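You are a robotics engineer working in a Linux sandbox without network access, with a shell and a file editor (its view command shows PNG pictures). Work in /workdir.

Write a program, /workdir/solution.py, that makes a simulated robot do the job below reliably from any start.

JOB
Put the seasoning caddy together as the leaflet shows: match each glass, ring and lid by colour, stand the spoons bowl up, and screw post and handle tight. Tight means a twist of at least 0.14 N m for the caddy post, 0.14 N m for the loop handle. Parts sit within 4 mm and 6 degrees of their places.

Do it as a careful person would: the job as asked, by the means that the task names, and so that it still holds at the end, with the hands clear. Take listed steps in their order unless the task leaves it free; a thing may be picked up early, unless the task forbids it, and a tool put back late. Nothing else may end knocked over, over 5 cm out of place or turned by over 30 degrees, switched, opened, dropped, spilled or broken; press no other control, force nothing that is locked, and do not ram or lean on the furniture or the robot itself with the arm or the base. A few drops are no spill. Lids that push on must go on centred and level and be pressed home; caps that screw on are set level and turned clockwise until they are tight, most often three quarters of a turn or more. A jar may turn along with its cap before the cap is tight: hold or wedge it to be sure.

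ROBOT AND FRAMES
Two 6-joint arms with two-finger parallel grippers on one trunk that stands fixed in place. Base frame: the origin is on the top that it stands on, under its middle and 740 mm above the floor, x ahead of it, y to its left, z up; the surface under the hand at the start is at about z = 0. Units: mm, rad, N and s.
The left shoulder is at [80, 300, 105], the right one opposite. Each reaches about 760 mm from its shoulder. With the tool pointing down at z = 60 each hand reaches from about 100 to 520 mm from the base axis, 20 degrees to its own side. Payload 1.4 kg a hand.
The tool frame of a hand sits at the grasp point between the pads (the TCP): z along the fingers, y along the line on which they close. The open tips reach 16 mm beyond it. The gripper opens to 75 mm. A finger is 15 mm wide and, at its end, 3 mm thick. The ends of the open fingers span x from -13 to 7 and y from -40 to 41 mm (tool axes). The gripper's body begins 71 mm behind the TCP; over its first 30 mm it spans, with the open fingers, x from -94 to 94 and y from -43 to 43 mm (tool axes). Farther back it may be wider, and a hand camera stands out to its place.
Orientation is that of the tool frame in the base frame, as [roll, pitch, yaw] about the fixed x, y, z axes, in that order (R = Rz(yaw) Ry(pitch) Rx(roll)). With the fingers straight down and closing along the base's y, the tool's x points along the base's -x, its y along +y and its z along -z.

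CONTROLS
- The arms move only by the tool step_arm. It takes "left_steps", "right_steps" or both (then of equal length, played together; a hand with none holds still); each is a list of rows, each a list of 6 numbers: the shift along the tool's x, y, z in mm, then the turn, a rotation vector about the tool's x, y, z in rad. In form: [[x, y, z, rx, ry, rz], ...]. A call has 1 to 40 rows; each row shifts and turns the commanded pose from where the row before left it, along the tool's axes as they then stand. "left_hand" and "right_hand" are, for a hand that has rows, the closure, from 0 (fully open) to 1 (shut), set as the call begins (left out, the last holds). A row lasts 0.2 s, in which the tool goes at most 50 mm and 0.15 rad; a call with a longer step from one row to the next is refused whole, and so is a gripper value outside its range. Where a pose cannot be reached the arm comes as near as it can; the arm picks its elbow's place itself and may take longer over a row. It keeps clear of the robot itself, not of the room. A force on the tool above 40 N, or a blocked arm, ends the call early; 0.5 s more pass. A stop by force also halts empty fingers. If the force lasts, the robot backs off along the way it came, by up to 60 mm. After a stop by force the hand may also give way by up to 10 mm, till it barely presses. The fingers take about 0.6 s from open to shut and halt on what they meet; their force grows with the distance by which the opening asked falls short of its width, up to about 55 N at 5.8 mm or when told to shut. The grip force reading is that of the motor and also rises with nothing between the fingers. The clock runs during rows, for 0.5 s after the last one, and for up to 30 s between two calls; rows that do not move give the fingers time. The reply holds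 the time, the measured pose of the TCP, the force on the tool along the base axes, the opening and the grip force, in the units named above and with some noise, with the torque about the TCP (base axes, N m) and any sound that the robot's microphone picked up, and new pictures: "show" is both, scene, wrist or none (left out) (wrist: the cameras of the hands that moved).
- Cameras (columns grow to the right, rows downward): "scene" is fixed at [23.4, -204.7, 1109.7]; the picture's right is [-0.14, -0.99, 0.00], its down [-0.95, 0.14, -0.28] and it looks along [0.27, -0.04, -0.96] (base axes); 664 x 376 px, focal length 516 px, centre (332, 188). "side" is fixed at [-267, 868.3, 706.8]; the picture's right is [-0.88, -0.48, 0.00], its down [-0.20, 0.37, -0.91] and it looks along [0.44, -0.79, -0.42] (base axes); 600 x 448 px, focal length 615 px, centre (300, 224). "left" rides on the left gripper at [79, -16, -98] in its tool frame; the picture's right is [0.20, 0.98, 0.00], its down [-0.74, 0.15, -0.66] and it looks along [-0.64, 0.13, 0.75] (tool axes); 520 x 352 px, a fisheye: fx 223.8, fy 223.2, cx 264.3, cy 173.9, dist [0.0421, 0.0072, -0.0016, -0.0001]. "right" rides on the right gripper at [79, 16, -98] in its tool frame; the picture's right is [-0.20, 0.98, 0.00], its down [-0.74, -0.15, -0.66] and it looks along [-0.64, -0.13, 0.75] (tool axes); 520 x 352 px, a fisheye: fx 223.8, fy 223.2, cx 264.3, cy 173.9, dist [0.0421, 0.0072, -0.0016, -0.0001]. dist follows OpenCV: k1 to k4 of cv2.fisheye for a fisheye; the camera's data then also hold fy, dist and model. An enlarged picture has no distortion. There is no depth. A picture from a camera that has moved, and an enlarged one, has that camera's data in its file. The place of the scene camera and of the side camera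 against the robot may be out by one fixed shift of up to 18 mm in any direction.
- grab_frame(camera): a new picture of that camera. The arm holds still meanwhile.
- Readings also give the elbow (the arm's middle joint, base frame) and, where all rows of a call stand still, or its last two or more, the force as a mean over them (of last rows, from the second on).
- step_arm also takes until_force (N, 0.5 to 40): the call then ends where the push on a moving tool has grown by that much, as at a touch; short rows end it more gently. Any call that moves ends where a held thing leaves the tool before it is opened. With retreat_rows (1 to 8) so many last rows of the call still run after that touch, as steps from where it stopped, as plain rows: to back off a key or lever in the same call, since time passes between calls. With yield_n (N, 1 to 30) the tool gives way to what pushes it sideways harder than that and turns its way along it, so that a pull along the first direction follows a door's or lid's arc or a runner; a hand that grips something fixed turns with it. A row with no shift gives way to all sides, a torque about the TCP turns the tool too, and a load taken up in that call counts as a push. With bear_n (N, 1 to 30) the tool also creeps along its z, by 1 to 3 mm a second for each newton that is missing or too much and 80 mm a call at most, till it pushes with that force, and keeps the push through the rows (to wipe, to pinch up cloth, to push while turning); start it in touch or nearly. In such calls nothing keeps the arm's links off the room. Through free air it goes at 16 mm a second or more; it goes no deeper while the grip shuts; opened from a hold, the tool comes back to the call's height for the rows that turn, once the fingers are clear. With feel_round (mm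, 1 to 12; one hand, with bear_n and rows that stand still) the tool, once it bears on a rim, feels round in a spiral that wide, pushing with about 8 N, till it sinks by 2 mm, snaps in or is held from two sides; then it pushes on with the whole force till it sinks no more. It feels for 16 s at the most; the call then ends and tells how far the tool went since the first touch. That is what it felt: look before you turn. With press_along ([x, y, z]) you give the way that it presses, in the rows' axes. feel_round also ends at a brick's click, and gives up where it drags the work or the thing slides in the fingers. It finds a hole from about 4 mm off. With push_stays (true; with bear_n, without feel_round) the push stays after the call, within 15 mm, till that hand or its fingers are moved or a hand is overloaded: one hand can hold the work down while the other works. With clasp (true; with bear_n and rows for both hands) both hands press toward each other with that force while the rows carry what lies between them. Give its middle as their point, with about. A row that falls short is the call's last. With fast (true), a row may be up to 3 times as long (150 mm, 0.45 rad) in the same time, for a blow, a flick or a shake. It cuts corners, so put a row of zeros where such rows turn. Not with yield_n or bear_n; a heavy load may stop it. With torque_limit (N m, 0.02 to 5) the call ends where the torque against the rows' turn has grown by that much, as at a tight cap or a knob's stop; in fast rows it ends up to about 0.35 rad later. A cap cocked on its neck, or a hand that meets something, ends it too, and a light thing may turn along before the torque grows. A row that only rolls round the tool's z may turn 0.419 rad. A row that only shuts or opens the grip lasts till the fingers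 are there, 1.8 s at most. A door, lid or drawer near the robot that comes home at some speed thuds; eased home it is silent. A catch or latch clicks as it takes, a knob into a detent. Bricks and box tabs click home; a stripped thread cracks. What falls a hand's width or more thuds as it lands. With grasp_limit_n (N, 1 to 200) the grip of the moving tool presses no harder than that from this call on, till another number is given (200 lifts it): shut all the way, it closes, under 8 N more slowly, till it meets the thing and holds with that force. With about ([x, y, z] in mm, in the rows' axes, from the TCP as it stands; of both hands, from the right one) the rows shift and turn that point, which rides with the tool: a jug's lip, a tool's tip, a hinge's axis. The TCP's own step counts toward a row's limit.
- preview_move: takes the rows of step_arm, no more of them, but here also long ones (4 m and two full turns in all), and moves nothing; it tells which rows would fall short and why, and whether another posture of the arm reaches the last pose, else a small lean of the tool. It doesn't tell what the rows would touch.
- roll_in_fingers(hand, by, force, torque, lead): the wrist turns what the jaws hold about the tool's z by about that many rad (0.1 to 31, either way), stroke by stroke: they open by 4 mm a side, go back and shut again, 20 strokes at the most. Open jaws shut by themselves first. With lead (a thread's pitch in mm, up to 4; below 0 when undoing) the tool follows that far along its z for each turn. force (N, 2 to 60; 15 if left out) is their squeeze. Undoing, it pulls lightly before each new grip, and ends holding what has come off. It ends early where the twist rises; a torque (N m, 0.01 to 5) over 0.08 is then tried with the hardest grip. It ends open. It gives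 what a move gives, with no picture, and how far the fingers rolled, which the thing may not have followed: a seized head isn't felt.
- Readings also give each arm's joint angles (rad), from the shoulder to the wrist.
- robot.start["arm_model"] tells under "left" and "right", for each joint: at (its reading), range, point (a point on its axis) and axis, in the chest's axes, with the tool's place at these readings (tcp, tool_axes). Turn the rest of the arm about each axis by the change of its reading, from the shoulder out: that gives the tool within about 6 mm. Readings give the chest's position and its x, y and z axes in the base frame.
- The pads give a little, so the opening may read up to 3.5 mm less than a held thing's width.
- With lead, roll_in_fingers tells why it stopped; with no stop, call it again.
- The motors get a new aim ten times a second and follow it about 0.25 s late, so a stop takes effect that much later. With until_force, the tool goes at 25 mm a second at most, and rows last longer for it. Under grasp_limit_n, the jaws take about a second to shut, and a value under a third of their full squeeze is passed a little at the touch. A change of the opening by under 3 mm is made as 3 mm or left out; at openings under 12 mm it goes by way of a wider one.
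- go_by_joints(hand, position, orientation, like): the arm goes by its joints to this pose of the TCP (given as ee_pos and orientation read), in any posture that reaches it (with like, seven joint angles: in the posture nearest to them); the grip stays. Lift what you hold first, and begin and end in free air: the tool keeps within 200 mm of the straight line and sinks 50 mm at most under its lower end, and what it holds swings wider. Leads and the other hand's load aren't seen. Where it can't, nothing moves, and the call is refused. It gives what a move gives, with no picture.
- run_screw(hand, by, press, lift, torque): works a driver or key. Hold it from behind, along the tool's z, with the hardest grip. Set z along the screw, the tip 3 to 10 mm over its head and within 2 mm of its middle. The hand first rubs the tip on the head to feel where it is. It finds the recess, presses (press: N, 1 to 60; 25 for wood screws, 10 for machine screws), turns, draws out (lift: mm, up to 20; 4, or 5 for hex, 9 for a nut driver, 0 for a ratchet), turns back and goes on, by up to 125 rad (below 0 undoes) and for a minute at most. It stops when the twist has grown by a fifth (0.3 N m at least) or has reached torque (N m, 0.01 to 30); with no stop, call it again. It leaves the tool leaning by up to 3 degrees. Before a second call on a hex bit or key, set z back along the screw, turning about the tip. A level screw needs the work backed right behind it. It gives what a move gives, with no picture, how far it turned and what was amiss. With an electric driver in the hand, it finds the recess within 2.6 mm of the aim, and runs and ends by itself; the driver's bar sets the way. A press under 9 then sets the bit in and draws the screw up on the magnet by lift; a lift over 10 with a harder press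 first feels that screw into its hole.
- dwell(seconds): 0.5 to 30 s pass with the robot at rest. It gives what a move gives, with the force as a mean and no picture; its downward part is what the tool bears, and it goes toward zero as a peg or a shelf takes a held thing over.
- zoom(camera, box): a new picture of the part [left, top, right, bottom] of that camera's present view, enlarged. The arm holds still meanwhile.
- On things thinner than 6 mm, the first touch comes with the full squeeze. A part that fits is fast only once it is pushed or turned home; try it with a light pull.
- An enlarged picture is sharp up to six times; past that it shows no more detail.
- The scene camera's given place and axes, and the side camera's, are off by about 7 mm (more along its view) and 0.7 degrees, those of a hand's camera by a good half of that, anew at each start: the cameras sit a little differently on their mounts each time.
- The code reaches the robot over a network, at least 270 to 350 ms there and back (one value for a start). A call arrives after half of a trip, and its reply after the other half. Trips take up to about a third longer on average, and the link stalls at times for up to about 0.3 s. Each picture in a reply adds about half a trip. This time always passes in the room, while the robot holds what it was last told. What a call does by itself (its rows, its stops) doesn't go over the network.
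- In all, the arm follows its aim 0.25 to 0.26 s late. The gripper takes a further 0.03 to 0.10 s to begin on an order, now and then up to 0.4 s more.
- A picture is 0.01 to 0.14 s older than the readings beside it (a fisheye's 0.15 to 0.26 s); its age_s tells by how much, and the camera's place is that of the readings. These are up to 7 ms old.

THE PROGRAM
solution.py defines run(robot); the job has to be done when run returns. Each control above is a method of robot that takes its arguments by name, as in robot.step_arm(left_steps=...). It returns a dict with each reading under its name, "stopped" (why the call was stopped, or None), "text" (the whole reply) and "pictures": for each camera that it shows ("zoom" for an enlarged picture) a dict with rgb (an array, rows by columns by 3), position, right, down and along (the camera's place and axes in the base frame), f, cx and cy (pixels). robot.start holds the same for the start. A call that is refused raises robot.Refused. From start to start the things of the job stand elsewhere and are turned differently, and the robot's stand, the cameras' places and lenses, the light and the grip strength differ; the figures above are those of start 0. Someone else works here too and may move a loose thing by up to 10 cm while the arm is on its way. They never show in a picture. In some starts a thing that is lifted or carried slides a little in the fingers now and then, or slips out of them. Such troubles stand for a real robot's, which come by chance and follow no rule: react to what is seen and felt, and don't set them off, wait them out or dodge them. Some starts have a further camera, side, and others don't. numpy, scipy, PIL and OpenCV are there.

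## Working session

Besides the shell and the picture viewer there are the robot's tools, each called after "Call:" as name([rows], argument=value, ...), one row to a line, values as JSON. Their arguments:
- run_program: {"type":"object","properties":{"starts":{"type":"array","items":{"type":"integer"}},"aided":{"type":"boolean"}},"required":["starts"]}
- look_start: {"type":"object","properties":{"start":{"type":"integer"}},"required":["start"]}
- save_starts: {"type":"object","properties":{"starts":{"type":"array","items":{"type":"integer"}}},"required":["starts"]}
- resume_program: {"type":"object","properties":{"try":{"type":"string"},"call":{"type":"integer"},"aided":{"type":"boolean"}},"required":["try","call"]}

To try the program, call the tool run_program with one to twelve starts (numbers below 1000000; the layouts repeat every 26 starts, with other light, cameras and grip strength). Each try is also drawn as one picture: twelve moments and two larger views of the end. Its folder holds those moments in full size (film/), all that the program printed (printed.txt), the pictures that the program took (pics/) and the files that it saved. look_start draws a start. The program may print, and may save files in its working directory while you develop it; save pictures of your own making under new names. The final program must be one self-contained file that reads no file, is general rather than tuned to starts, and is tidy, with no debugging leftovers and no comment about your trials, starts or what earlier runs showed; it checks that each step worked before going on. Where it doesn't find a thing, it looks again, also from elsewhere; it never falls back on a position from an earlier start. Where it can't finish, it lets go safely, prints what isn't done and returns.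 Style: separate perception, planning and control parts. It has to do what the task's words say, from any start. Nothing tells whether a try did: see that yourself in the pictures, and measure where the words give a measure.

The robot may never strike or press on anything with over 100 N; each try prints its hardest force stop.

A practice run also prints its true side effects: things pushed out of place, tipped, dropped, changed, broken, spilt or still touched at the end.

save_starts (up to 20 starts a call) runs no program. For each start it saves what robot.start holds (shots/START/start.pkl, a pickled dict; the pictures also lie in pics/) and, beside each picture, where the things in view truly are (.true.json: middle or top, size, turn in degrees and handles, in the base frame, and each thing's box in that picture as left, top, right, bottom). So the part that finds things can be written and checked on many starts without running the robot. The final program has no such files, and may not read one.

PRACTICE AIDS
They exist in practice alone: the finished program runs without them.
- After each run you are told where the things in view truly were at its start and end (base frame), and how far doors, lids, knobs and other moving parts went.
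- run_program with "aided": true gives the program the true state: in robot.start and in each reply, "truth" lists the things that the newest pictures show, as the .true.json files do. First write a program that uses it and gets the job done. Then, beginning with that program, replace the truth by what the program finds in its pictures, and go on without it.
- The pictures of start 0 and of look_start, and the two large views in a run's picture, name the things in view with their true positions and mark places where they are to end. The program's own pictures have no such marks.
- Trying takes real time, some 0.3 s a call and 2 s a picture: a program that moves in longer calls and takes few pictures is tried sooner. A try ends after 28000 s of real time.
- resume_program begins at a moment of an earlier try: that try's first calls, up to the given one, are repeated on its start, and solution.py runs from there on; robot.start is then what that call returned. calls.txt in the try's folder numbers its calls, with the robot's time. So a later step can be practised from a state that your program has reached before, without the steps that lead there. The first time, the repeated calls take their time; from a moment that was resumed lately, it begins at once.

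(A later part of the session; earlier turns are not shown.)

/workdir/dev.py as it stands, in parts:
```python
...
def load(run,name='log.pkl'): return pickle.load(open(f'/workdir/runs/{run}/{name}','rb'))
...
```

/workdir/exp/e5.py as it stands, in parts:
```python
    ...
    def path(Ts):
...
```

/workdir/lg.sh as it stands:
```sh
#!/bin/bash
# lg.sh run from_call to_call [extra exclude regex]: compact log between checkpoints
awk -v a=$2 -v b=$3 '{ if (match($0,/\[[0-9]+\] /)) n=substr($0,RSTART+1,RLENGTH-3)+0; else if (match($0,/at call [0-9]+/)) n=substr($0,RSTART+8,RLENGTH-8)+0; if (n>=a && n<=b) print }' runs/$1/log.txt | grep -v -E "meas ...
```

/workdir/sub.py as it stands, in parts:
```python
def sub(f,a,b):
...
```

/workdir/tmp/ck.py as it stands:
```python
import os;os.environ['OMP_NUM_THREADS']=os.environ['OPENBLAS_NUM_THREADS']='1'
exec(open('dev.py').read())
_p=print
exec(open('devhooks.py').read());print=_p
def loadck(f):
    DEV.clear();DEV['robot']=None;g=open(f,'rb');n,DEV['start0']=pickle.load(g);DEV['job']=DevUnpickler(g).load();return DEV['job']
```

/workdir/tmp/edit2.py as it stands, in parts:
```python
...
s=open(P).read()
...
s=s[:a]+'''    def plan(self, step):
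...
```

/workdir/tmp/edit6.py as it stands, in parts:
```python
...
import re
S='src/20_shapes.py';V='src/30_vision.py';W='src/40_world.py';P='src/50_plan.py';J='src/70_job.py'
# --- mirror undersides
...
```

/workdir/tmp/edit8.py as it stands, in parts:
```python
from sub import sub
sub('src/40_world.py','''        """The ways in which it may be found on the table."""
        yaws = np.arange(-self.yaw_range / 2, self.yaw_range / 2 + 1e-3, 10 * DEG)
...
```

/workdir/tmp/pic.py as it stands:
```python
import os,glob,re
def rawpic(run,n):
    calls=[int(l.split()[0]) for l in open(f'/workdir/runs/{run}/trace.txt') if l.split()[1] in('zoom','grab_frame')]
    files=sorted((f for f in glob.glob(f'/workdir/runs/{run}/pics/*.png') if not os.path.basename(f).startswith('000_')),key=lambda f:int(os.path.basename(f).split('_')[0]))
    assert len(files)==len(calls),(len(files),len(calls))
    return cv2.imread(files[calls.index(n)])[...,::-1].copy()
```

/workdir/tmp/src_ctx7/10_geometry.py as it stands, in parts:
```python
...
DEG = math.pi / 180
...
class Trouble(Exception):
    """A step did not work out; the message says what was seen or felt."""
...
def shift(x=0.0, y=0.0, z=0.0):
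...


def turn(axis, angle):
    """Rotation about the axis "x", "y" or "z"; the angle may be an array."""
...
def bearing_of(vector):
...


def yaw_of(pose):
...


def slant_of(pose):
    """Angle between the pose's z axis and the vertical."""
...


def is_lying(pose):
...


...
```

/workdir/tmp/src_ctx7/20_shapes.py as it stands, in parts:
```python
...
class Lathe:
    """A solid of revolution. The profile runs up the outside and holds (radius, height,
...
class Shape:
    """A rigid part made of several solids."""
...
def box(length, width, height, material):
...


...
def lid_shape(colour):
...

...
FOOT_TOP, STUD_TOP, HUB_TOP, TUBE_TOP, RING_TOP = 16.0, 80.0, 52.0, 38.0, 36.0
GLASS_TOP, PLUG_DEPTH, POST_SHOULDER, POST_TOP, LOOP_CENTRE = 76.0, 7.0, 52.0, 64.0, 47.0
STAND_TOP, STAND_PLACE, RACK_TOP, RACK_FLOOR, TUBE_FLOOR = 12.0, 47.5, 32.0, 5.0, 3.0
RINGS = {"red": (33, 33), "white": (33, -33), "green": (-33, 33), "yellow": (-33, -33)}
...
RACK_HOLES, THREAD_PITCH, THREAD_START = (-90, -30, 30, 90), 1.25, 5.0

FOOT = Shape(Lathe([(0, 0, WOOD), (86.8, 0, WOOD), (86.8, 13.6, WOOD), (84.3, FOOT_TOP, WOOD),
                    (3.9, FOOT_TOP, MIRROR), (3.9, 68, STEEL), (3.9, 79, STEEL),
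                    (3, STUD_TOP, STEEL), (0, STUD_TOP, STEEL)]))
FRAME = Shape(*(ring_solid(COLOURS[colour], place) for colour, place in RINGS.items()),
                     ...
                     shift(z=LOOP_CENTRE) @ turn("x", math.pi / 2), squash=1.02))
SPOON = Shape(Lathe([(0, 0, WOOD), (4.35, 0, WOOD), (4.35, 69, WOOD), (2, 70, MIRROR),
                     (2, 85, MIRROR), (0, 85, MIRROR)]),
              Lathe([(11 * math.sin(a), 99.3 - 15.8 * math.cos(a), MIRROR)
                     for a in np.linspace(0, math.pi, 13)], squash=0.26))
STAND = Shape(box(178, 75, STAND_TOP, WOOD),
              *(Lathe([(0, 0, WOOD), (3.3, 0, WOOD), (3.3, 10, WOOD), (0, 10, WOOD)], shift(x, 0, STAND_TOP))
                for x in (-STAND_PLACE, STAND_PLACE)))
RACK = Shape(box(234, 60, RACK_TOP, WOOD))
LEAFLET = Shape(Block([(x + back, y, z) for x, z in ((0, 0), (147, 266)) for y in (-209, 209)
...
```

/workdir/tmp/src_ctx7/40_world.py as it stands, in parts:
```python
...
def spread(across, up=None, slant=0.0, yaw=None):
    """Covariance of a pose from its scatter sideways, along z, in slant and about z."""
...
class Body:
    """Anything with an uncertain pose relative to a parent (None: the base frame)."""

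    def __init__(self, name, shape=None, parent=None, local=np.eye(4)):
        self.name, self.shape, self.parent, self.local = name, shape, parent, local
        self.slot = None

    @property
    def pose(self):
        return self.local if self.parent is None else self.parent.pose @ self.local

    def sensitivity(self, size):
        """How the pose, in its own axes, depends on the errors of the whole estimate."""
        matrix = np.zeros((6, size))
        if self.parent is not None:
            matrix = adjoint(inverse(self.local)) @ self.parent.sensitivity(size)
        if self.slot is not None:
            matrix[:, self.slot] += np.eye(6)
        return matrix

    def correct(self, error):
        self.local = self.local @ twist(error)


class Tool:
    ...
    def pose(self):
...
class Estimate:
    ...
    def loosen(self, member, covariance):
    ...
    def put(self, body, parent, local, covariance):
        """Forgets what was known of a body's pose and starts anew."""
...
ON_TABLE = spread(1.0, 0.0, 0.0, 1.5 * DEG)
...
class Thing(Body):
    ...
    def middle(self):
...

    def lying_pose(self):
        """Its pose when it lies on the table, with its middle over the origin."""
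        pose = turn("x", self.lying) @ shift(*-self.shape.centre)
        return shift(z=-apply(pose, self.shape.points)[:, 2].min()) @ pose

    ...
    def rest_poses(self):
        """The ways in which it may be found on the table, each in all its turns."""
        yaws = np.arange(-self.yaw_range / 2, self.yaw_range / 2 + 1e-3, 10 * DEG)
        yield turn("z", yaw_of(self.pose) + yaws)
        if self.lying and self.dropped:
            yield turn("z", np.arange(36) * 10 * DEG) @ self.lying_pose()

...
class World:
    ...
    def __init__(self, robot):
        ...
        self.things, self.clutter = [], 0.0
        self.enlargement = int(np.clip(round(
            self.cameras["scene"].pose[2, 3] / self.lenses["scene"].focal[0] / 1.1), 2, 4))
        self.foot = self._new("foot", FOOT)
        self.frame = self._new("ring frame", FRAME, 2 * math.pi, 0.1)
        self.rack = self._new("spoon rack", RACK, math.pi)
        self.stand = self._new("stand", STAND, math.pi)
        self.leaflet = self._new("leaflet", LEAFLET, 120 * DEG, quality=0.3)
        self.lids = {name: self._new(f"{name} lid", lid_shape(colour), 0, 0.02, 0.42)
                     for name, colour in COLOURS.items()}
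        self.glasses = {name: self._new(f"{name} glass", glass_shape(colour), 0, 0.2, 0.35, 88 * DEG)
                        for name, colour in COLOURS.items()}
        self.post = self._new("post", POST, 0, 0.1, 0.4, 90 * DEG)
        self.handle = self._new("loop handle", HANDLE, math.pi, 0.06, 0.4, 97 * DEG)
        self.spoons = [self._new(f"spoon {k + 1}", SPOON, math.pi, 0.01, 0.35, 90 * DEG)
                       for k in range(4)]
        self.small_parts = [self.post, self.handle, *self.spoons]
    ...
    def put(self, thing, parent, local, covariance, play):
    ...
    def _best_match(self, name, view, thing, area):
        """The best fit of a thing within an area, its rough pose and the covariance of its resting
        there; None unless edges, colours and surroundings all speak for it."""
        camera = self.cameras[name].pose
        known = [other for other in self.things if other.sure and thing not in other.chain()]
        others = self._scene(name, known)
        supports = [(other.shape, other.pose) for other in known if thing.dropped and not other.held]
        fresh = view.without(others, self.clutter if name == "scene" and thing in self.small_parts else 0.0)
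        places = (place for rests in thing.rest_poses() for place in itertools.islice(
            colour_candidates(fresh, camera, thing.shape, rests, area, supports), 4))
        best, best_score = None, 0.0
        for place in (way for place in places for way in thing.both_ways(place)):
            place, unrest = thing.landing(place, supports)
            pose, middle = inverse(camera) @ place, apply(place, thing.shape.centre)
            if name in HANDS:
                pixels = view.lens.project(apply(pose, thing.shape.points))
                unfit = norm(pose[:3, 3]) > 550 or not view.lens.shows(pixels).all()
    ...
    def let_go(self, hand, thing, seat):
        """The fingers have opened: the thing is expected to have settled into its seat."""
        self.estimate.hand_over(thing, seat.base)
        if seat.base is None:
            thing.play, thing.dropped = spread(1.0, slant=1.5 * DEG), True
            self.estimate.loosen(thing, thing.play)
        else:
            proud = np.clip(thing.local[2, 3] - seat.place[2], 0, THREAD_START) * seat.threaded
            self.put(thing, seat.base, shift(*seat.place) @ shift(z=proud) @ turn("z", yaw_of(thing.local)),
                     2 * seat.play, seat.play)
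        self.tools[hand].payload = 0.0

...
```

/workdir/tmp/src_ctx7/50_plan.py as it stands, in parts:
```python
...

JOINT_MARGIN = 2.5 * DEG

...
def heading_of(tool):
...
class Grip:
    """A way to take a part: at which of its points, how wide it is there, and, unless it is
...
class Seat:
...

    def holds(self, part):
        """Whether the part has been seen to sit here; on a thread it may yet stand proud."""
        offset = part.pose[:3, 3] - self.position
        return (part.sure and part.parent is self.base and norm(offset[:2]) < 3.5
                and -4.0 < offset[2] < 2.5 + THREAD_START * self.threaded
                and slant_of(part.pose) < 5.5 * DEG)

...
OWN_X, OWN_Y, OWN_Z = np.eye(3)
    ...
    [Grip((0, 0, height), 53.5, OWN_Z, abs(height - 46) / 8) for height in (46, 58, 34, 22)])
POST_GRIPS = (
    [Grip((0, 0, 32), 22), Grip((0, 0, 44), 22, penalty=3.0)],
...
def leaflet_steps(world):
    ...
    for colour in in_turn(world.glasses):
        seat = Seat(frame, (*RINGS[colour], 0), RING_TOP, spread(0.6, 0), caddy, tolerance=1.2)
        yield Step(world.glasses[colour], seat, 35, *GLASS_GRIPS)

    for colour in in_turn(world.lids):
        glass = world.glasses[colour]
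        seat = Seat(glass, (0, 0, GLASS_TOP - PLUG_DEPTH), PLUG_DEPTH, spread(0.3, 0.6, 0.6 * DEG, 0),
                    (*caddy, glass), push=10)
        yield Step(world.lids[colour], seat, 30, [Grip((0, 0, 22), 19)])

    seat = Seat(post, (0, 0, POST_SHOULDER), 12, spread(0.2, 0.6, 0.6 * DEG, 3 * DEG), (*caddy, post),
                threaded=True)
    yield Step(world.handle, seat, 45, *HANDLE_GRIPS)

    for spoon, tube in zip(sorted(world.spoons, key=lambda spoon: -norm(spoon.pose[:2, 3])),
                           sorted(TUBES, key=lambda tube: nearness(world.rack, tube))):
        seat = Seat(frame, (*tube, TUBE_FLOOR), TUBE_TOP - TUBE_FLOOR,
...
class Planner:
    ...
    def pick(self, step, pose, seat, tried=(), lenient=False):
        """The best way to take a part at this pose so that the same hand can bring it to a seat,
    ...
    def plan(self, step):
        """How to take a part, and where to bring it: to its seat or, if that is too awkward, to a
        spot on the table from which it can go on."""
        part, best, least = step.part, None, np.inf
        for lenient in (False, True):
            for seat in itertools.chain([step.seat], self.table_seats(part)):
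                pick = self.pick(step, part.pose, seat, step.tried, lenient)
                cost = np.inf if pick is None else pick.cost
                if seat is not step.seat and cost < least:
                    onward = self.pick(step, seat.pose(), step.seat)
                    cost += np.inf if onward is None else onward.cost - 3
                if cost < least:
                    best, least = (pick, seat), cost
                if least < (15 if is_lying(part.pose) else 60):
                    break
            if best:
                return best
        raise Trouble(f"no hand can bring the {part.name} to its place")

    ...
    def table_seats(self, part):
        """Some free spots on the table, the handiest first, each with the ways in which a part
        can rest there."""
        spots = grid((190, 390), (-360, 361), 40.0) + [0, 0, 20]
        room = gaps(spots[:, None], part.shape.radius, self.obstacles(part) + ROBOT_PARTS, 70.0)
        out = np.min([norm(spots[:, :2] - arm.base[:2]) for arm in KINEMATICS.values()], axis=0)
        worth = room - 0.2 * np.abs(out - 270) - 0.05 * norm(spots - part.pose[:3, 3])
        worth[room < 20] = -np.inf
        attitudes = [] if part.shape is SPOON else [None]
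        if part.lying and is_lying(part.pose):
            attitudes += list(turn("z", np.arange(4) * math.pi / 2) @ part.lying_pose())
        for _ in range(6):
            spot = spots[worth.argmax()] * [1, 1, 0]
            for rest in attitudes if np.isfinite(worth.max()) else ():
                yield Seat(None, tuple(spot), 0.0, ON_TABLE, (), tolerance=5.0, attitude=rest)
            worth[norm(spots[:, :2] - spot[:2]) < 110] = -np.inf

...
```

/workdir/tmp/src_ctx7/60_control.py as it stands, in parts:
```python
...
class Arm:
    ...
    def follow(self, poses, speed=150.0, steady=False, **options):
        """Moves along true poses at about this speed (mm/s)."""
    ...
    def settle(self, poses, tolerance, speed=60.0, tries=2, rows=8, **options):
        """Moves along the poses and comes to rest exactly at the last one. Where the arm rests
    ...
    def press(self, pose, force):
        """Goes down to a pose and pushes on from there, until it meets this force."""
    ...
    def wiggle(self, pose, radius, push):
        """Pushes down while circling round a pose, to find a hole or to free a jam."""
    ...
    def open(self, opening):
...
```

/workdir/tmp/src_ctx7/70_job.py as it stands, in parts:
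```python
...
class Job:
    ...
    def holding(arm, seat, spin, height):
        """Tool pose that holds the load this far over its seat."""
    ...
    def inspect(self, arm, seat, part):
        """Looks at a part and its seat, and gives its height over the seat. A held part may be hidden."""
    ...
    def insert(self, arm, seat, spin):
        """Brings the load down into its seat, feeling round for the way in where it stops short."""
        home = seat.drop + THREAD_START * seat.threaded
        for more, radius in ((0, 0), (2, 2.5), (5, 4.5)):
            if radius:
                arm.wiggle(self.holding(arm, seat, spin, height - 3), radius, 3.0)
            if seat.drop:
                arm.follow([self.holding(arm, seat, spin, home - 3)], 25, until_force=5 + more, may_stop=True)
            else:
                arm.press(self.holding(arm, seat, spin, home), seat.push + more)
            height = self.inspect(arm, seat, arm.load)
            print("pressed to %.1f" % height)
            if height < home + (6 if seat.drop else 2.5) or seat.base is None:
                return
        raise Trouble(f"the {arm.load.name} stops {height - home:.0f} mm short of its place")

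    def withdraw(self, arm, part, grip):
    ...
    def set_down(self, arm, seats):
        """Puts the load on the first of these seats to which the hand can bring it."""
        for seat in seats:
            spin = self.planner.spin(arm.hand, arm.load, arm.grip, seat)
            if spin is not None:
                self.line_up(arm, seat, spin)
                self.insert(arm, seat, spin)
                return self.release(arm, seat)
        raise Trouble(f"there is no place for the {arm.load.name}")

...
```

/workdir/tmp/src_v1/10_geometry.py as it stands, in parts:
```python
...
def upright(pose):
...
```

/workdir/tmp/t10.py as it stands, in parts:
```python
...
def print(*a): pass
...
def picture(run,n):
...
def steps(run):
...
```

```bash
cd /workdir && cat > tmp/edit9.py <<'E'
from sub import sub
f='src/20_shapes.py'
sub(f,'''FOOT = Shape(Lathe([(0, 0, WOOD), (86.8, 0, WOOD), (86.8, 13.6, WOOD), (84.3, FOOT_TOP, WOOD),
                    (3.9, FOOT_TOP, MIRROR), (3.9, 68, STEEL), (3.9, 79, STEEL),
                    (3, STUD_TOP, STEEL), (0, STUD_TOP, STEEL)]))''',
'''FOOT = Shape(Lathe([(0, 0, WOOD), (84.8, 0, WOOD), (86.8, 2.2, WOOD), (86.8, 14.4, WOOD),
                    (85, FOOT_TOP, WOOD), (3.9, FOOT_TOP, MIRROR), (3.9, 68, STEEL), (3.9, 79, STEEL),
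                    (3, STUD_TOP, STEEL), (0, STUD_TOP, STEEL)]))''')
sub(f,'''SPOON = Shape(Lathe([(0, 0, WOOD), (4.35, 0, WOOD), (4.35, 69, WOOD), (2, 70, MIRROR),
                     (2, 85, MIRROR), (0, 85, MIRROR)]),
              Lathe([(11 * math.sin(a), 99.3 - 15.8 * math.cos(a), MIRROR)''',
'''SPOON = Shape(Lathe([(0, 0, WOOD), (2.85, 0, WOOD), (4.35, 1.5, WOOD), (4.35, 68.5, WOOD), (2.85, 70, WOOD),
                     (1.85, 70, MIRROR), (1.85, 85, MIRROR), (0, 85, MIRROR)]),
              Lathe([(11 * math.sin(a), 99.4 - 15.8 * math.cos(a), MIRROR)''')
sub(f,'box(178, 75, STAND_TOP, WOOD)','box(179, 75, STAND_TOP, WOOD)')
sub(f,'RACK = Shape(box(234, 60, RACK_TOP, WOOD))','''RACK = Shape(box(231.6, 60.5, RACK_TOP, WOOD),
             *(Lathe([(0, 0, HOLE), (5.5, 0, HOLE), (5.5, 0.05, HOLE), (0, 0.05, HOLE)], shift(x, 0, RACK_TOP))
               for x in RACK_HOLES))''')
sub(f,'12.0, 47.5, 32.0, 5.0, 3.0','12.0, 47.2, 32.0, 5.3, 4.0')
f='src/70_job.py'
sub(f,'''        home = seat.drop + THREAD_START * seat.threaded
        for more, radius in ((0, 0), (2, 2.5), (5, 4.5)):
            if radius:
                arm.wiggle(self.holding(arm, seat, spin, height - 3), radius, 3.0)
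            if seat.drop:
                arm.follow([self.holding(arm, seat, spin, home - 3)], 25, until_force=5 + more, may_stop=True)
            else:
                arm.press(self.holding(arm, seat, spin, home), seat.push + more)
            height = self.inspect(arm, seat, arm.load)
            print("pressed to %.1f" % height)
            if height < home + (6 if seat.drop else 2.5) or seat.base is None:
                return
        raise Trouble(f"the {arm.load.name} stops {height - home:.0f} mm short of its place")
''','''        home = THREAD_START * seat.threaded
        for more, radius in ((0, 0), (2, 2.5), (5, 4.5)):
            if radius:
                arm.wiggle(self.holding(arm, seat, spin, height - 3), radius, 3.0)
            arm.press(self.holding(arm, seat, spin, home), seat.push + more)
            height = self.inspect(arm, seat, arm.load)
            print("pressed to %.1f" % height)
            if height < home + 2.5 or seat.base is None:
                return
        raise Trouble(f"the {arm.load.name} stops {height - home:.0f} mm short of its place")

    def feed(self, arm, seat, spin):
        """Lowers a slender load part way into its seat. Where it meets the rim it is lifted and
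        offered farther out or nearer, which is the direction that the camera judges worst."""
        ahead = turn("z", heading_of(arm.pose))[:3, 0]
        for offset in (0, 3, -3, 5.5, -5.5):
            aside = shift(*offset * ahead)
            if offset:
                arm.settle([shift(z=10) @ arm.pose, aside @ self.holding(arm, seat, spin, seat.depth + 7)],
                           seat.tolerance)
            for force, depth in ((5, 3), (7, 6)):
                arm.follow([aside @ self.holding(arm, seat, spin, seat.drop - depth)], 25,
                           until_force=force, may_stop=True)
                height = self.inspect(arm, seat, arm.load)
                print("pressed to %.1f" % height, offset)
                if height < seat.drop + 6:
                    return
        raise Trouble(f"the {arm.load.name} does not go into its place")
''')
sub(f,'''                self.insert(arm, seat, spin)
''','''                (self.feed if seat.drop else self.insert)(arm, seat, spin)
''')
E
python3 -c "import sys;sys.path.insert(0,'/workdir');exec(open('tmp/edit9.py').read())" && cat dev.py | head -12; ls runs/024_start10/ck_* runs/024_start4/ck_* | tr '\n' ' '; python3 tmp/t10.py "" | tail -2
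```

```text
import pickle,glob,time,sys,json
from mont import mont
def loadsrc(g,upto='99'):
    for f in sorted(glob.glob('/workdir/src/*.py')):
        if f.split('/')[-1][:2]<=upto: exec(compile(open(f).read(),f,'exec'),g)
def load(run,name='log.pkl'): return pickle.load(open(f'/workdir/runs/{run}/{name}','rb'))
loadsrc(globals())
np.set_printoptions(precision=2, suppress=True, linewidth=170)
def truth(r,name): return [t for t in r['truth'] if name in t['name']]
def overlay(view,items,scene=(),scale=1,flip=False):
    im=cv2.resize(view.rgb,None,fx=scale,fy=scale,interpolation=cv2.INTER_CUBIC)
    for shape,pose in items:
runs/024_start10/ck_0008.pkl runs/024_start10/ck_0055.pkl runs/024_start10/ck_0076.pkl runs/024_start10/ck_0153.pkl runs/024_start10/ck_0176.pkl runs/024_start10/ck_0190.pkl runs/024_start10/ck_0226.pkl runs/024_start10/ck_0252.pkl runs/024_start10/ck_0273.pkl runs/024_start10/ck_0287.pkl runs/024_start10/ck_0351.pkl runs/024_start10/ck_0365.pkl runs/024_start10/ck_0400.pkl runs/024_start10/ck_0414.pkl runs/024_start10/ck_0468.pkl runs/024_start10/ck_0481.pkl runs/024_start10/ck_0514.pkl runs/024_start10/ck_0534.pkl runs/024_start10/ck_0668.pkl runs/024_start10/ck_0680.pkl runs/024_start10/ck_0720.pkl runs/024_start10/ck_0733.pkl runs/024_start10/ck_0774.pkl runs/024_start10/ck_0797.pkl runs/024_start10/ck_0834.pkl runs/024_start4/ck_0009.pkl runs/024_start4/ck_0036.pkl runs/024_start4/ck_0064.pkl runs/024_start4/ck_0144.pkl runs/024_start4/ck_0184.pkl runs/024_start4/ck_0209.pkl runs/024_start4/ck_0238.pkl runs/024_start4/ck_0253.pkl runs/024_start4/ck_0296.pkl runs/024_start4/ck_0308.pkl runs/024_start4/ck_0340.pkl runs/024_start4/ck_0387.pkl runs/024_start4/ck_0400.pkl runs/024_start4/ck_0434.pkl runs/024_start4/ck_0446.pkl runs/024_start4/ck_0482.pkl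 runs/024_start4/ck_0508.pkl runs/024_start4/ck_0573.pkl runs/024_start4/ck_0709.pkl runs/024_start4/ck_0739.pkl runs/024_start4/ck_0751.pkl runs/024_start4/ck_0884.pkl runs/024_start4/ck_0934.pkl runs/024_start4/ck_0961.pkl [''] 17 mean [ 0.56 -0.25 -0.25  0.57] sd [0.95 0.39 1.  ] 
   [-0.3 -0.1  0.1  0.1  0.8  0.2 -0.5 -0.2  0.   1.4  1.9 -0.1  2.2  2.4 -0.4  1.7  0.2]
```

```bash
cd /workdir && cat > tmp/t11.py <<'E'
exec(open('tmp/ck.py').read())
for f in sys.argv[1:]:
    job=loadck('runs/'+f);w=job.world
    for t in w.things:
        if t.parent is None or t.shape is SPOON: print(t.name,t.middle.round(0),'slant %.0f'%(slant_of(t.pose)/DEG),'dir %.0f'%(bearing_of(t.pose[:3,2])/DEG),'yaw %.0f'%(yaw_of(t.pose)/DEG),t.sure,t.parent and t.parent.name if not t.held else 'held')
    print([(s.part.name,s.seat.place,s.done) for s in job.steps[-4:]])
E
python3 tmp/t11.py 024_start10/ck_0797.pkl 024_start4/ck_0934.pkl; cat tmp/mock.py
```

```text
foot [324.  35.  40.] slant 1 dir 6 yaw 0 True None
spoon rack [ 349. -400.   16.] slant 0 dir 76 yaw 13 True None
stand [208. 435.  11.] slant 0 dir -8 yaw 2 True None
leaflet [578.  29. 133.] slant 0 dir 69 yaw 6 True None
spoon 1 [389.  37.  76.] slant 2 dir -8 yaw -102 True ring frame
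spoon 2 [ 373. -300.    4.] slant 90 dir 60 yaw 150 True None
spoon 3 [322.  99.  76.] slant 1 dir -41 yaw -151 True ring frame
spoon 4 [ 620. -162.  -15.] slant 77 dir -139 yaw -86 True None
[('spoon 3', (0, 64, 3.0), True), ('spoon 1', (64, 0, 3.0), True), ('spoon 4', (-64, 0, 3.0), False), ('spoon 2', (0, -64, 3.0), False)]
foot [ 351. -131.   40.] slant 0 dir -8 yaw -31 True None
spoon rack [ 272. -518.   16.] slant 0 dir 54 yaw 21 True None
stand [406. 304.  11.] slant 0 dir 82 yaw -23 True None
leaflet [608. -89. 133.] slant 0 dir -15 yaw -3 True None
spoon 1 [ 188. -550.   62.] slant 0 dir 54 yaw 111 True spoon rack
spoon 2 [ 347. -183.   74.] slant 13 dir 94 yaw -139 True ring frame
spoon 3 [ 267. -413.    5.] slant 89 dir 177 yaw -93 True None
spoon 4 [ 414. -133.   76.] slant 0 dir 17 yaw -102 True ring frame
[('spoon 4', (64, 0, 3.0), True), ('spoon 3', (0, 64, 3.0), False), ('spoon 2', (0, -64, 3.0), False), ('spoon 1', (-64, 0, 3.0), False)]
"""Kinematic mock: python3 tmp/mock.py first last [seed]; tests planning feasibility."""
import os;os.environ['OMP_NUM_THREADS']=os.environ['OPENBLAS_NUM_THREADS']='1'
exec(open('dev.py').read())
import traceback
LAY=pickle.load(open('tmp/layouts.pkl','rb'));_print=print;LOG=[]
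def print(*a): LOG.append(' '.join(str(x) for x in a))
def checkpoint(l): pass
class Mock:
    class Refused(Exception): pass
    def __init__(s,start):
        s.start=start;s.pose={h:read_pose(start,h) for h in HANDS};s.open={h:75. for h in HANDS};s.clock=0;s.job=None;s.worst=99;s.note=''
    def step_arm(s,**kw):
        h='left' if 'left_steps' in kw else 'right';stopped=None;text='';job=s.job;arm=job.arms[h];poses=[]
        if h+'_hand' in kw: s.open[h]=75*(1-kw[h+'_hand'])
        for r in kw[h+'_steps']:
            s.pose[h]=s.pose[h]@twist(r);s.clock+=max(.2,norm(np.array(r[:3]))/25*('until_force' in kw));poses.append(s.pose[h])
            k=KINEMATICS[h];q=k.joints(s.pose[h])
            if np.minimum(q-k.LOW,k.HIGH-q).min()<-.003 or pose_distance(k.tool(q),s.pose[h])>1: text='out of reach'
        if kw.get(h+"_hand")==1 and arm.load is not None: s.open[h]=arm.grip.width-1
        if 'torque_limit' in kw and s.step.part.pose[2,3]-s.step.seat.position[2]<.3:
            s.pose[h]=poses[0];poses=poses[:1];stopped='twist asked';text='now the measured'
        if s.open[h]>0 or arm.load is not None:
            k=KINEMATICS[h];true=k.tool(k.joints(np.array(poses))+arm.tool.errors[:6])
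            g=job.planner.clearance(h,true,s.open[h],job.planner.obstacles(s.step.part if s.step else None)).min()
            if g<s.worst and s.step:
                s.worst=g;obs=[t for t in job.world.things if t.found and t is not (s.step.part if s.step else None) and t.chain()[-1].parent is None]
                p=true[job.planner.clearance(h,true,s.open[h],[(t.shape,t.pose) for t in obs]).argmin()];cen,rad=hand_spheres(s.open[h])
                d=[(t.shape.distance(apply(inverse(t.pose)@p,cen))-rad,t.name) for t in obs];d,name=min(d,key=lambda x:x[0].min())
                fn=[f.name for f in traceback.extract_stack() if '70_job' in f.filename][-1]
                s.note=f'({fn} {name} {cen[d.argmin()].round().astype(int)} h{heading_of(p)/DEG:.0f})' if d.min()<g+.5 else f'({fn} own)'
        s.clock+=.9
        out={'stopped':stopped,'text':text}
        for x in HANDS: out.update({x+'_ee_pos':s.pose[x][:3,3],x+'_orientation':Rotation.from_matrix(s.pose[x][:3,:3]).as_euler('xyz'),x+'_opening':s.open[x],x+'_contact_force':[0,0,0],x+'_wrist_torque':[0,0,0],x+'_finger_force':0})
        return out
def fill(w,lay,rng,jit):
    T=lay['things'];get=lambda n:[t for t in T if n in t['name']]
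    P=lambda t,yaw=0:shift(*t['centre'][:2])@turn('z',yaw)
    put=lambda th,p,par=None:w.put(th,par,p,spread(.1),ON_TABLE)
    put(w.foot,shift(*rng.normal(size=2)*jit*.3)@P(get('foot')[0]));f=get('ring frame')[0];put(w.frame,P(f,(f['yaw']+rng.normal()*jit*.3)*DEG));put(w.leaflet,lay['leaflet'])
    for c,n in dict(red='chilli',white='sugar',yellow='fish',green='vinegar').items():
        put(w.glasses[c],P(get(n)[0]));put(w.lids[c],P(get(c+' lid')[0]))
    a,b=(np.array(get(n)[0]['centre'][:2]) for n in ('post','handle'));put(w.stand,shift(*(a+b)/2)@turn('z',math.atan2(*(b-a)[::-1])))
    S=sorted(get('spoon'),key=lambda t:t['centre'][0]);a,b=(np.array(S[k]['centre'][:2]) for k in (0,3));put(w.rack,shift(*(a+b)/2)@turn('z',math.atan2(*(b-a)[::-1])))
    w.seek('scene',None)
def nudge(job,thing,rng,far=100):
    w=job.world
    for _ in range(50):
        d=rng.uniform(30,far);a=rng.uniform(0,6.3);p=shift(d*math.cos(a),d*math.sin(a))@thing.pose
        if p[0,3]>60 and gaps(apply(p,thing.shape.points)[None],0.,job.planner.obstacles(*[t for t in w.things if thing in t.chain()])+ROBOT_PARTS)[0]>12:
            thing.local=p;return
def trial(s,seed,mode=''):
    rng=np.random.default_rng(seed*100+s);r=Mock(pickle.load(open(f'shots/{s}/start.pkl','rb')));job=r.job=Job(r);w=job.world;r.step=None
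    def look(h,*t):
        r.clock+=.6
        for x in t: x.sure=True
        return [True]*len(t)
    w.look=look;w.calibrate_camera=lambda h:True
    for t in w.tools.values(): t.errors[:6]=rng.normal(size=6)*Tool.OFFSET_SPREAD*.8*(seed>0)
    done=[]
    def survey(name="scene"):
        if not done: fill(w,LAY[s],rng,20*(seed>0));done.append(1)
    w.survey=survey
    def shut(arm,part,grip,sq): arm.close(sq);r.open[arm.hand]=grip.width-1;arm._step([arm.STILL],arm.command)
    job.shut=shut
    for a in job.arms.values():
        a.press=lambda pose,f,a=a:a.follow([pose],25.,until_force=f)
        a.STIFFNESS=1e9;a.FRICTION_BAND=a.FRICTION_BAND*0
    w.identify=lambda h,t:look(h,t)[0]
    job.begin();line=[];ok=True
    for step in job.steps:
        r.step=step;r.worst=99;n=len(LOG);t0=time.time();p=step.part
        if 'n' in mode and p.parent is None and rng.random()<.5: nudge(job,p,rng)
        if 'f' in mode and p.lying:
            old=p.pose
            for _ in range(200):
                c=old[:2,3]+rng.uniform(0,.8)*(w.foot.pose[:2,3]-old[:2,3])+rng.normal(size=2)*30
                q=shift(*c)@turn('z',rng.uniform(0,6.3))@p.lying_pose()
                if gaps(apply(q,p.shape.points)[None],0.,job.planner.obstacles(p)+ROBOT_PARTS)[0]>10: w.put(p,None,q,spread(.1),ON_TABLE);p.sure=False;break
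        try: job.perform(step)
        except Exception as e: LOG.append(traceback.format_exc() if not isinstance(e,Trouble) else 'FAIL '+str(e));ok=False
        pk=' '.join(f'{t.hand[0]}{t.tilt/DEG:.0f}'+(f'/{t.grip.point[2]:.0f}w{t.grip.width:.0f}c{t.cost:.0f}' if p.lying and 'f' in mode else '') for t in step.tried);sw=[l[6:] for l in LOG[n:] if l.startswith('swing')]
        tr=sorted(set(l for l in LOG[n:] if l.startswith(('Trouble','Traceback'))))
        if 'f' not in mode or p.lying: line.append(f"{''.join(x[0] for x in p.name.split())}:{pk} g{r.worst:.0f}"+(r.note if r.worst<3.5 else '')+(' '+sw[0].replace('  ',' ') if sw and 'v' in mode else '')+(f' {tr} at {p.pose[:3,3]}' if tr else ''))
        if not ok:
            for a in job.arms.values():
                if a.load: a.load=None;a.tool.payload=0
            w.put(p,step.seat.base,shift(*step.seat.place),spread(.1),IN_HOLE)
            for h in HANDS: r.pose[h]=job.arms[h].command=w.tools[h].reading=w.tools[h].reading_for(job.planner.parking(h));job.parked.add(h)
    r.step=step;r.worst=99;job.review();[job.stand_down(a) for a in job.arms.values()];line.append('rev g%.0f'%r.worst)
    _print(s,seed,'OK' if ok else 'FAIL','t%.0f'%r.clock,' | '.join(line),flush=True)
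    return job
if __name__=='__main__':
    for seed in eval(sys.argv[2]):
        for s in eval(sys.argv[1]): trial(s,seed,sys.argv[3] if len(sys.argv)>3 else '')
```

```bash
cd /workdir && grep -n "DROPPED spoon 4" runs/024_start10/log.txt; W=190 ./lg.sh 024_start10 680 800 'measure (red|green|white|yellow|ring|foot)' | grep -E "spoon 4|Trouble|search|survey" | head -40
```

```text
780:DROPPED spoon 4 at [ 503.38 -237.24  290.43] 30 95
== checkpoint dropped spoon 4 at call 680, clock 1590.4, real 2088
Trouble: dropped on purpose.
 [688] search scene spoon 4: q 0.36 0.61 0.31 0.35 0.14 0.05 0.15 0.11 0.12 0.10 0.26 0.35 c [0.15 0.61 0.19 0.21 0.13 0.05 0.26 0.07 0.17 0.06 0.01 0.06] a [0.83 0.89 0.9 0.92 0.89 0.88 0.9
 [691] search right spoon 4: q 0.03 0.00 0.76 0.00 0.43 0.16 0.60 0.24 0.24 0.13 c [0.25 0. 0. 0.68 0.83 0. 0.93 0. 0.43 0.61] a [0.1 0.53 0.72 0.17 0.82 0.43 0.88 0.43 0.34 0.34] d [1.2 -9.
 [693] right spoon 4: q 0.17 0.44 d [-31.7 -18.4 -110.9] [-11.4 -41.7 -15.2] m31 s77.6 T[597 -200 7] y-56 t87 err[27.7 35.5 -18.4]
== checkpoint 12 spoon 4 at call 720, clock 1690.0, real 2203
Trouble: dropped on purpose.
 [741] search scene spoon 2: q 0.36 0.20 0.28 0.38 0.90 0.39 0.76 0.59 0.97 0.48 0.12 0.10 c [0.68 0.36 0.35 0.18 0.8 0.54 0.44 0.78 0.81 0.52 0.41 0.11] a [0.86 0.66 0.61 0.8 0.93 0.76 0.85
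 [744] search right spoon 2: q 0.80 0.45 0.12 0.12 0.37 0.32 c [0.82 0.55 0.36 0.2 0.75 0.7] a [0.94 0.81 0.94 0.65 0.92 0.9] d [-0.1 0.2 1.7] [-0.1 0.7 0.3] m1 s89.9 T[366 -310 4] y-32 t90 
== checkpoint 13 spoon 4 at call 774, clock 1815.0, real 2349
Trouble: no hand can bring the spoon 4 to its place.
Trouble: no hand can bring the spoon 4 to its place.
Trouble: no hand can bring the spoon 4 to its place.
Trouble: no hand can bring the spoon 4 to its place.
Trouble: no hand can bring the spoon 4 to its place.
Trouble: no hand can bring the spoon 4 to its place.
FAILED the spoon 4 could not be fitted
```

```bash
cd /workdir && grep -E "^ \[(688|691|693)\]" runs/024_start10/log.txt | grep "spoon 4" | cut -c1-420; python3 - <<'E'
import sys
sys.argv=['x']
exec(open('tmp/t10.py').read().split("if __name__")[0])
a=picture('024_start10',691)['rgb'];b=picture('024_start10',693)['rgb']
from PIL import Image
ims=[cv2.resize(x,(600,600),interpolation=cv2.INTER_CUBIC) for x in (a,b)]
Image.fromarray(np.hstack(ims)).save('tmp/m.png')
E
```

```text
(no output)
```

View /workdir/tmp/m.png

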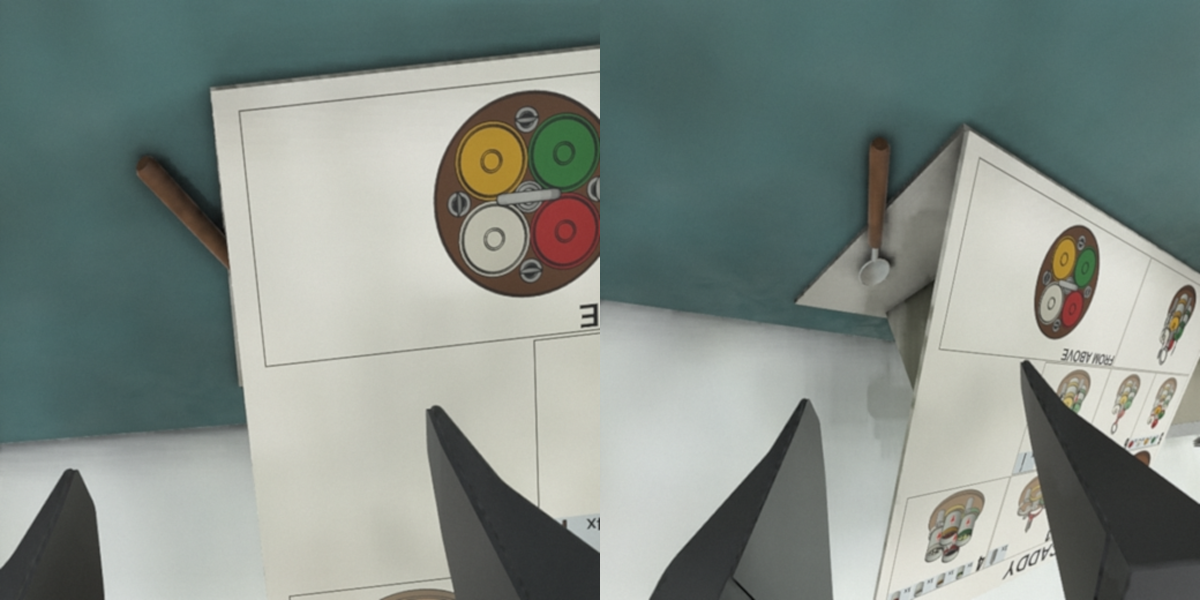

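```bash
cd /workdir && cat > tmp/edit10.py <<'E'
from sub import sub
f='src/40_world.py'
sub(f,'''        supports = [(other.shape, other.pose) for other in known if thing.dropped and not other.held]
''','''        supports = [(other.shape, other.pose) for other in known
                    if thing.dropped and not other.held and other is not self.leaflet]
''')
sub(f,'''    def lying_pose(self):
        """Its pose when it lies on the table, with its middle over the origin."""
        pose = turn("x", self.lying) @ shift(*-self.shape.centre)
''','''    def slanted(self, slant):
        """Its pose on the table at this slant, with its middle over the origin."""
        pose = turn("x", slant) @ shift(*-self.shape.centre)
''')
sub(f,'@ self.lying_pose()','@ self.slanted(self.lying)')
sub(f,'lid_shape(colour), 0, 0.02, 0.42)','lid_shape(colour), 0, 0.02, 0.42, 138 * DEG)')
sub(f,'''        if seat.base is None:
            thing.play, thing.dropped = spread(1.0, slant=1.5 * DEG), True
            self.estimate.loosen(thing, thing.play)
''','''        if seat.base is None:
            thing.play, thing.dropped = spread(1.0, slant=1.5 * DEG), True
            self.estimate.loosen(thing, thing.play)
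            if seat.rights_part:
                self.put(thing, None, seat.outcome, spread(8.0, 0.3), ON_TABLE)
''')
f='src/50_plan.py'
sub(f,'''    def holds(self, part):''','''    @property
    def rights_part(self):
        """Whether a part is let go here at a slant from which it tips upright."""
        return is_lying(self.pose()) and slant_of(self.pose()) < TIPS_UPRIGHT + 1e-3

    @property
    def outcome(self):
        """The pose in which a part comes to rest here."""
        return shift(*self.position) if self.rights_part else self.pose()

    def holds(self, part):''')
sub(f,'JOINT_MARGIN = 2.5 * DEG','JOINT_MARGIN, TIPS_UPRIGHT = 2.5 * DEG, 58 * DEG')
sub(f,'''POST_GRIPS = (''','''LID_GRIPS = ([Grip((0, 0, 22), 19)], [Grip((0, 0, 8.5), 57, OWN_Z, lift=-3.0)])
POST_GRIPS = (''')
sub(f,'seat, 30, [Grip((0, 0, 22), 19)])','seat, 30, *LID_GRIPS)')
sub(f,'onward = self.pick(step, seat.pose(), step.seat)','onward = self.pick(step, seat.outcome, step.seat)')
sub(f,'''        can rest there."""''','''        can be set down there. An overturned part is turned just so far that it tips upright."""''')
sub(f,'''            attitudes += list(turn("z", np.arange(4) * math.pi / 2) @ part.lying_pose())''',
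'''            slant = TIPS_UPRIGHT if part.lying > 120 * DEG else part.lying
            attitudes += list(turn("z", np.arange(4) * math.pi / 2) @ part.slanted(slant))''')
E
python3 -c "import sys;sys.path.insert(0,'/workdir');exec(open('tmp/edit10.py').read())"; sed -i 's/p.lying_pose()/p.slanted(p.lying)/' tmp/mock.py; cat tmp/t6.py; grep -E '^(DROPPED|Trouble|FAILED|== checkpoint)' runs/024_start7/log.txt | grep -A12 "DROPPED red lid" | cut -c1-100; grep -E "search.*red lid" runs/024_start7/log.txt | cut -c1-60 | head; (python3 tmp/mock.py "[7,0,3]" "[1]" f > tmp/o1.txt 2>&1 &) 
```

```text
"""replay saved searches: t6.py run:n,n ... ; draws tmp/v*.jpg"""
exec(open('tmp/ck.py').read())
import re
def print(*a): _p('   ',re.sub(r' d \[.*m\d+','',re.sub(' +',' ',' '.join(str(x) for x in a))))
for spec in sys.argv[1:]:
    run,ns=spec.split(':')
    for n in ns.split(','):
      for f in glob.glob(f'/workdir/runs/{run}/search_{int(n):04d}_*.pkl'):
        DEV.clear();DEV['robot']=None;g=open(f,'rb');n,DEV['start0']=pickle.load(g);job=DEV['job']=DevUnpickler(g).load();m=pickle.load(g);w=job.world
        DEV['robot']=type('R',(),dict(n=n,truth=m['truth']))();th=[t for t in w.things if t.name==m['thing']][0]
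        for t in w.things: t.__dict__.setdefault('dropped',t is th)
        w.small_parts=[w.post,w.handle,*w.spoons]
        for t in w.glasses.values(): t.lying=88*DEG
        v=View(cv2.imdecode(m['png'],1),Lens(**m['lens']),m['table'],w.cameras[m['name']].pose[2,:3])
        os.chdir('/workdir/tmp');w.search(m['name'],v,th);os.chdir('/workdir')
DROPPED red lid at [ 519.65 -108.04  152.44] 23 47
== checkpoint dropped red lid at call 399, clock 1038.2, real 1595
Trouble: dropped on purpose.
Trouble: the red lid is not seen where it should be.
Trouble: the red lid is not seen where it should be.
Trouble: the red lid is not seen where it should be.
Trouble: the red lid is not seen where it should be.
Trouble: the red lid is not seen where it should be.
FAILED the red lid could not be fitted
== checkpoint 7 white lid at call 583, clock 1579.2, real 2173
DROPPED white lid at [444.59 -64.61 135.35] 29 37
== checkpoint dropped white lid at call 596, clock 1608.8, real 2199
Trouble: dropped on purpose.
   [9] search scene red lid: ok q 1.00 c [0.91] a [0.94] d [
   [408] search scene red lid: ok q 0.60 0.39 0.39 0.29 c [0
   [411] search right red lid: NO q 0.14 0.23 0.18 0.19 0.20
   [412] search right red lid: NO q 0.27 0.25 0.25 0.33 0.33
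   [414] search right red lid: NO q 0.23 0.17 0.21 0.19 0.21
   [415] search right red lid: ok q 0.27 0.25 0.29 0.47 c [0
   [418] search right red lid: NO q 0.22 0.21 0.27 0.14 0.15
   [419] search right red lid: NO q 0.26 0.29 0.31 0.29 0.31
   [424] search left red lid: NO q 0.00 0.00 0.00 0.18 0.15 
   [425] search left red lid: NO q 0.00 0.00 0.00 0.00 0.30 
```

```bash
cd /workdir && sed -i 's/        for t in w.glasses.values(): t.lying=88\*DEG/&\n        for t in w.lids.values(): t.lying=138*DEG/' tmp/t6.py; L=$(grep -E "search (scene|right|left) .* lid" runs/024_start7/log.txt | grep -v "\[9\]" | awk '{print $1}' | tr -d '[]' | uniq | tr '\n' ' '); echo $L; time python3 tmp/t6.py 024_start7:408,411,412,414,415,418,419 2>&1 | cut -c1-330
```

```text
408 411 412 414 415 418 419 424 425 439 442 443 445 448 449 453 454 468 471 472 474 475 477 478 484 490 491 498 499 506 507 509 510 514 515 518 519 524 525 539 542 543 545 546 548 551 552 564 567 568 571 572 575 576 606 609 679 682
     [408] search scene red lid: ok q 0.40 0.39 0.39 0.33 0.97 0.31 0.45 0.37 0.31 1.00 0.66 0.29 c [0.5 0.51 0.5 0.49 0.83 0.48 0.56 0.6 0.51 0.84 0.7 0.51] a [0.92 0.87 0.87 0.92 0.84 0.88 0.82 0.71 0.86 0.83 0.87 0.83] slant 138.7 T[ 499 -140 16] y-110 t138 err[ 1.4 -2.6 -0.3]
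     [411] search right red lid: ok q 0.14 0.17 0.18 0.17 0.19 0.09 0.19 0.15 0.18 0.15 0.19 0.19 0.19 0.18 0.15 0.15 0.26 0.08 0.18 0.20 0.20 0.11 0.15 0.79 c [0.13 0.19 0.19 0.16 0.32 0.15 0.28 0.18 0.28 0.12 0.28 0.13 0.19 0.19 0.13 0.21 0.23 0.11 0.28 0.19 0.3 0.17 0.19 0.35] a [0.86 0.86 0.86 0.77 0.69 0.93 0.65 0.8 0.71 0.
     [412] search right red lid: ok q 0.27 0.20 0.25 0.23 0.53 0.10 0.35 0.27 0.31 0.21 0.55 0.13 c [0.18 0.2 0.18 0.21 0.29 0.13 0.29 0.21 0.31 0.27 0.29 0.13] a [0.8 0.85 0.81 0.84 0.72 0.9 0.81 0.83 0.74 0.88 0.71 0.91] slant 136.6 T[ 499 -140 16] y-110 t138 err[ 1.9 -0.8 -0.4]
     [414] search right red lid: ok q 0.21 0.20 0.21 0.19 0.94 0.15 0.96 0.11 0.21 0.93 0.91 0.20 c [0.52 0.39 0.52 0.4 0.78 0.44 0.78 0.47 0.55 0.78 0.78 0.55] a [0.64 0.55 0.64 0.56 0.66 0.76 0.66 0.74 0.59 0.66 0.66 0.6 ] slant 137.9 T[ 499 -140 16] y-110 t138 err[ 3.5 -5.2 -0.7]
     [415] search right red lid: ok q 0.30 0.25 0.24 0.18 0.88 0.27 0.88 0.25 0.21 0.92 0.88 0.20 c [0.53 0.57 0.45 0.5 0.73 0.51 0.73 0.44 0.52 0.74 0.74 0.44] a [0.67 0.62 0.48 0.7 0.69 0.58 0.68 0.75 0.59 0.7 0.7 0.79] slant 138.1 T[ 499 -140 16] y-110 t138 err[ 2.6 -7. -0.5]
     [418] search right red lid: ok q 0.17 0.16 0.16 0.14 0.62 0.17 0.64 0.18 0.14 0.68 0.63 0.19 c [0.42 0.31 0.24 0.42 0.72 0.36 0.72 0.38 0.41 0.72 0.71 0.19] a [0.81 0.8 0.76 0.77 0.77 0.89 0.78 0.89 0.82 0.77 0.77 0.85] slant 139.0 T[ 499 -140 16] y-110 t138 err[ 5.5 -2.7 -0.5]
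     [419] search right red lid: ok q 0.00 0.27 0.00 0.27 0.70 0.26 0.00 0.00 0.00 0.00 0.00 0.00 c [0. 0.39 0. 0.39 0.66 0.35 0. 0. 0. 0. 0. 0. ] a [0. 0.85 0. 0.86 0.78 0.87 0. 0. 0. 0. 0. 0. ] slant 137.7 T[ 499 -140 16] y-110 t138 err[ 5.6 -3.1 -0.5]
real	0m27.824s
user	0m27.146s
sys	0m0.716s
```

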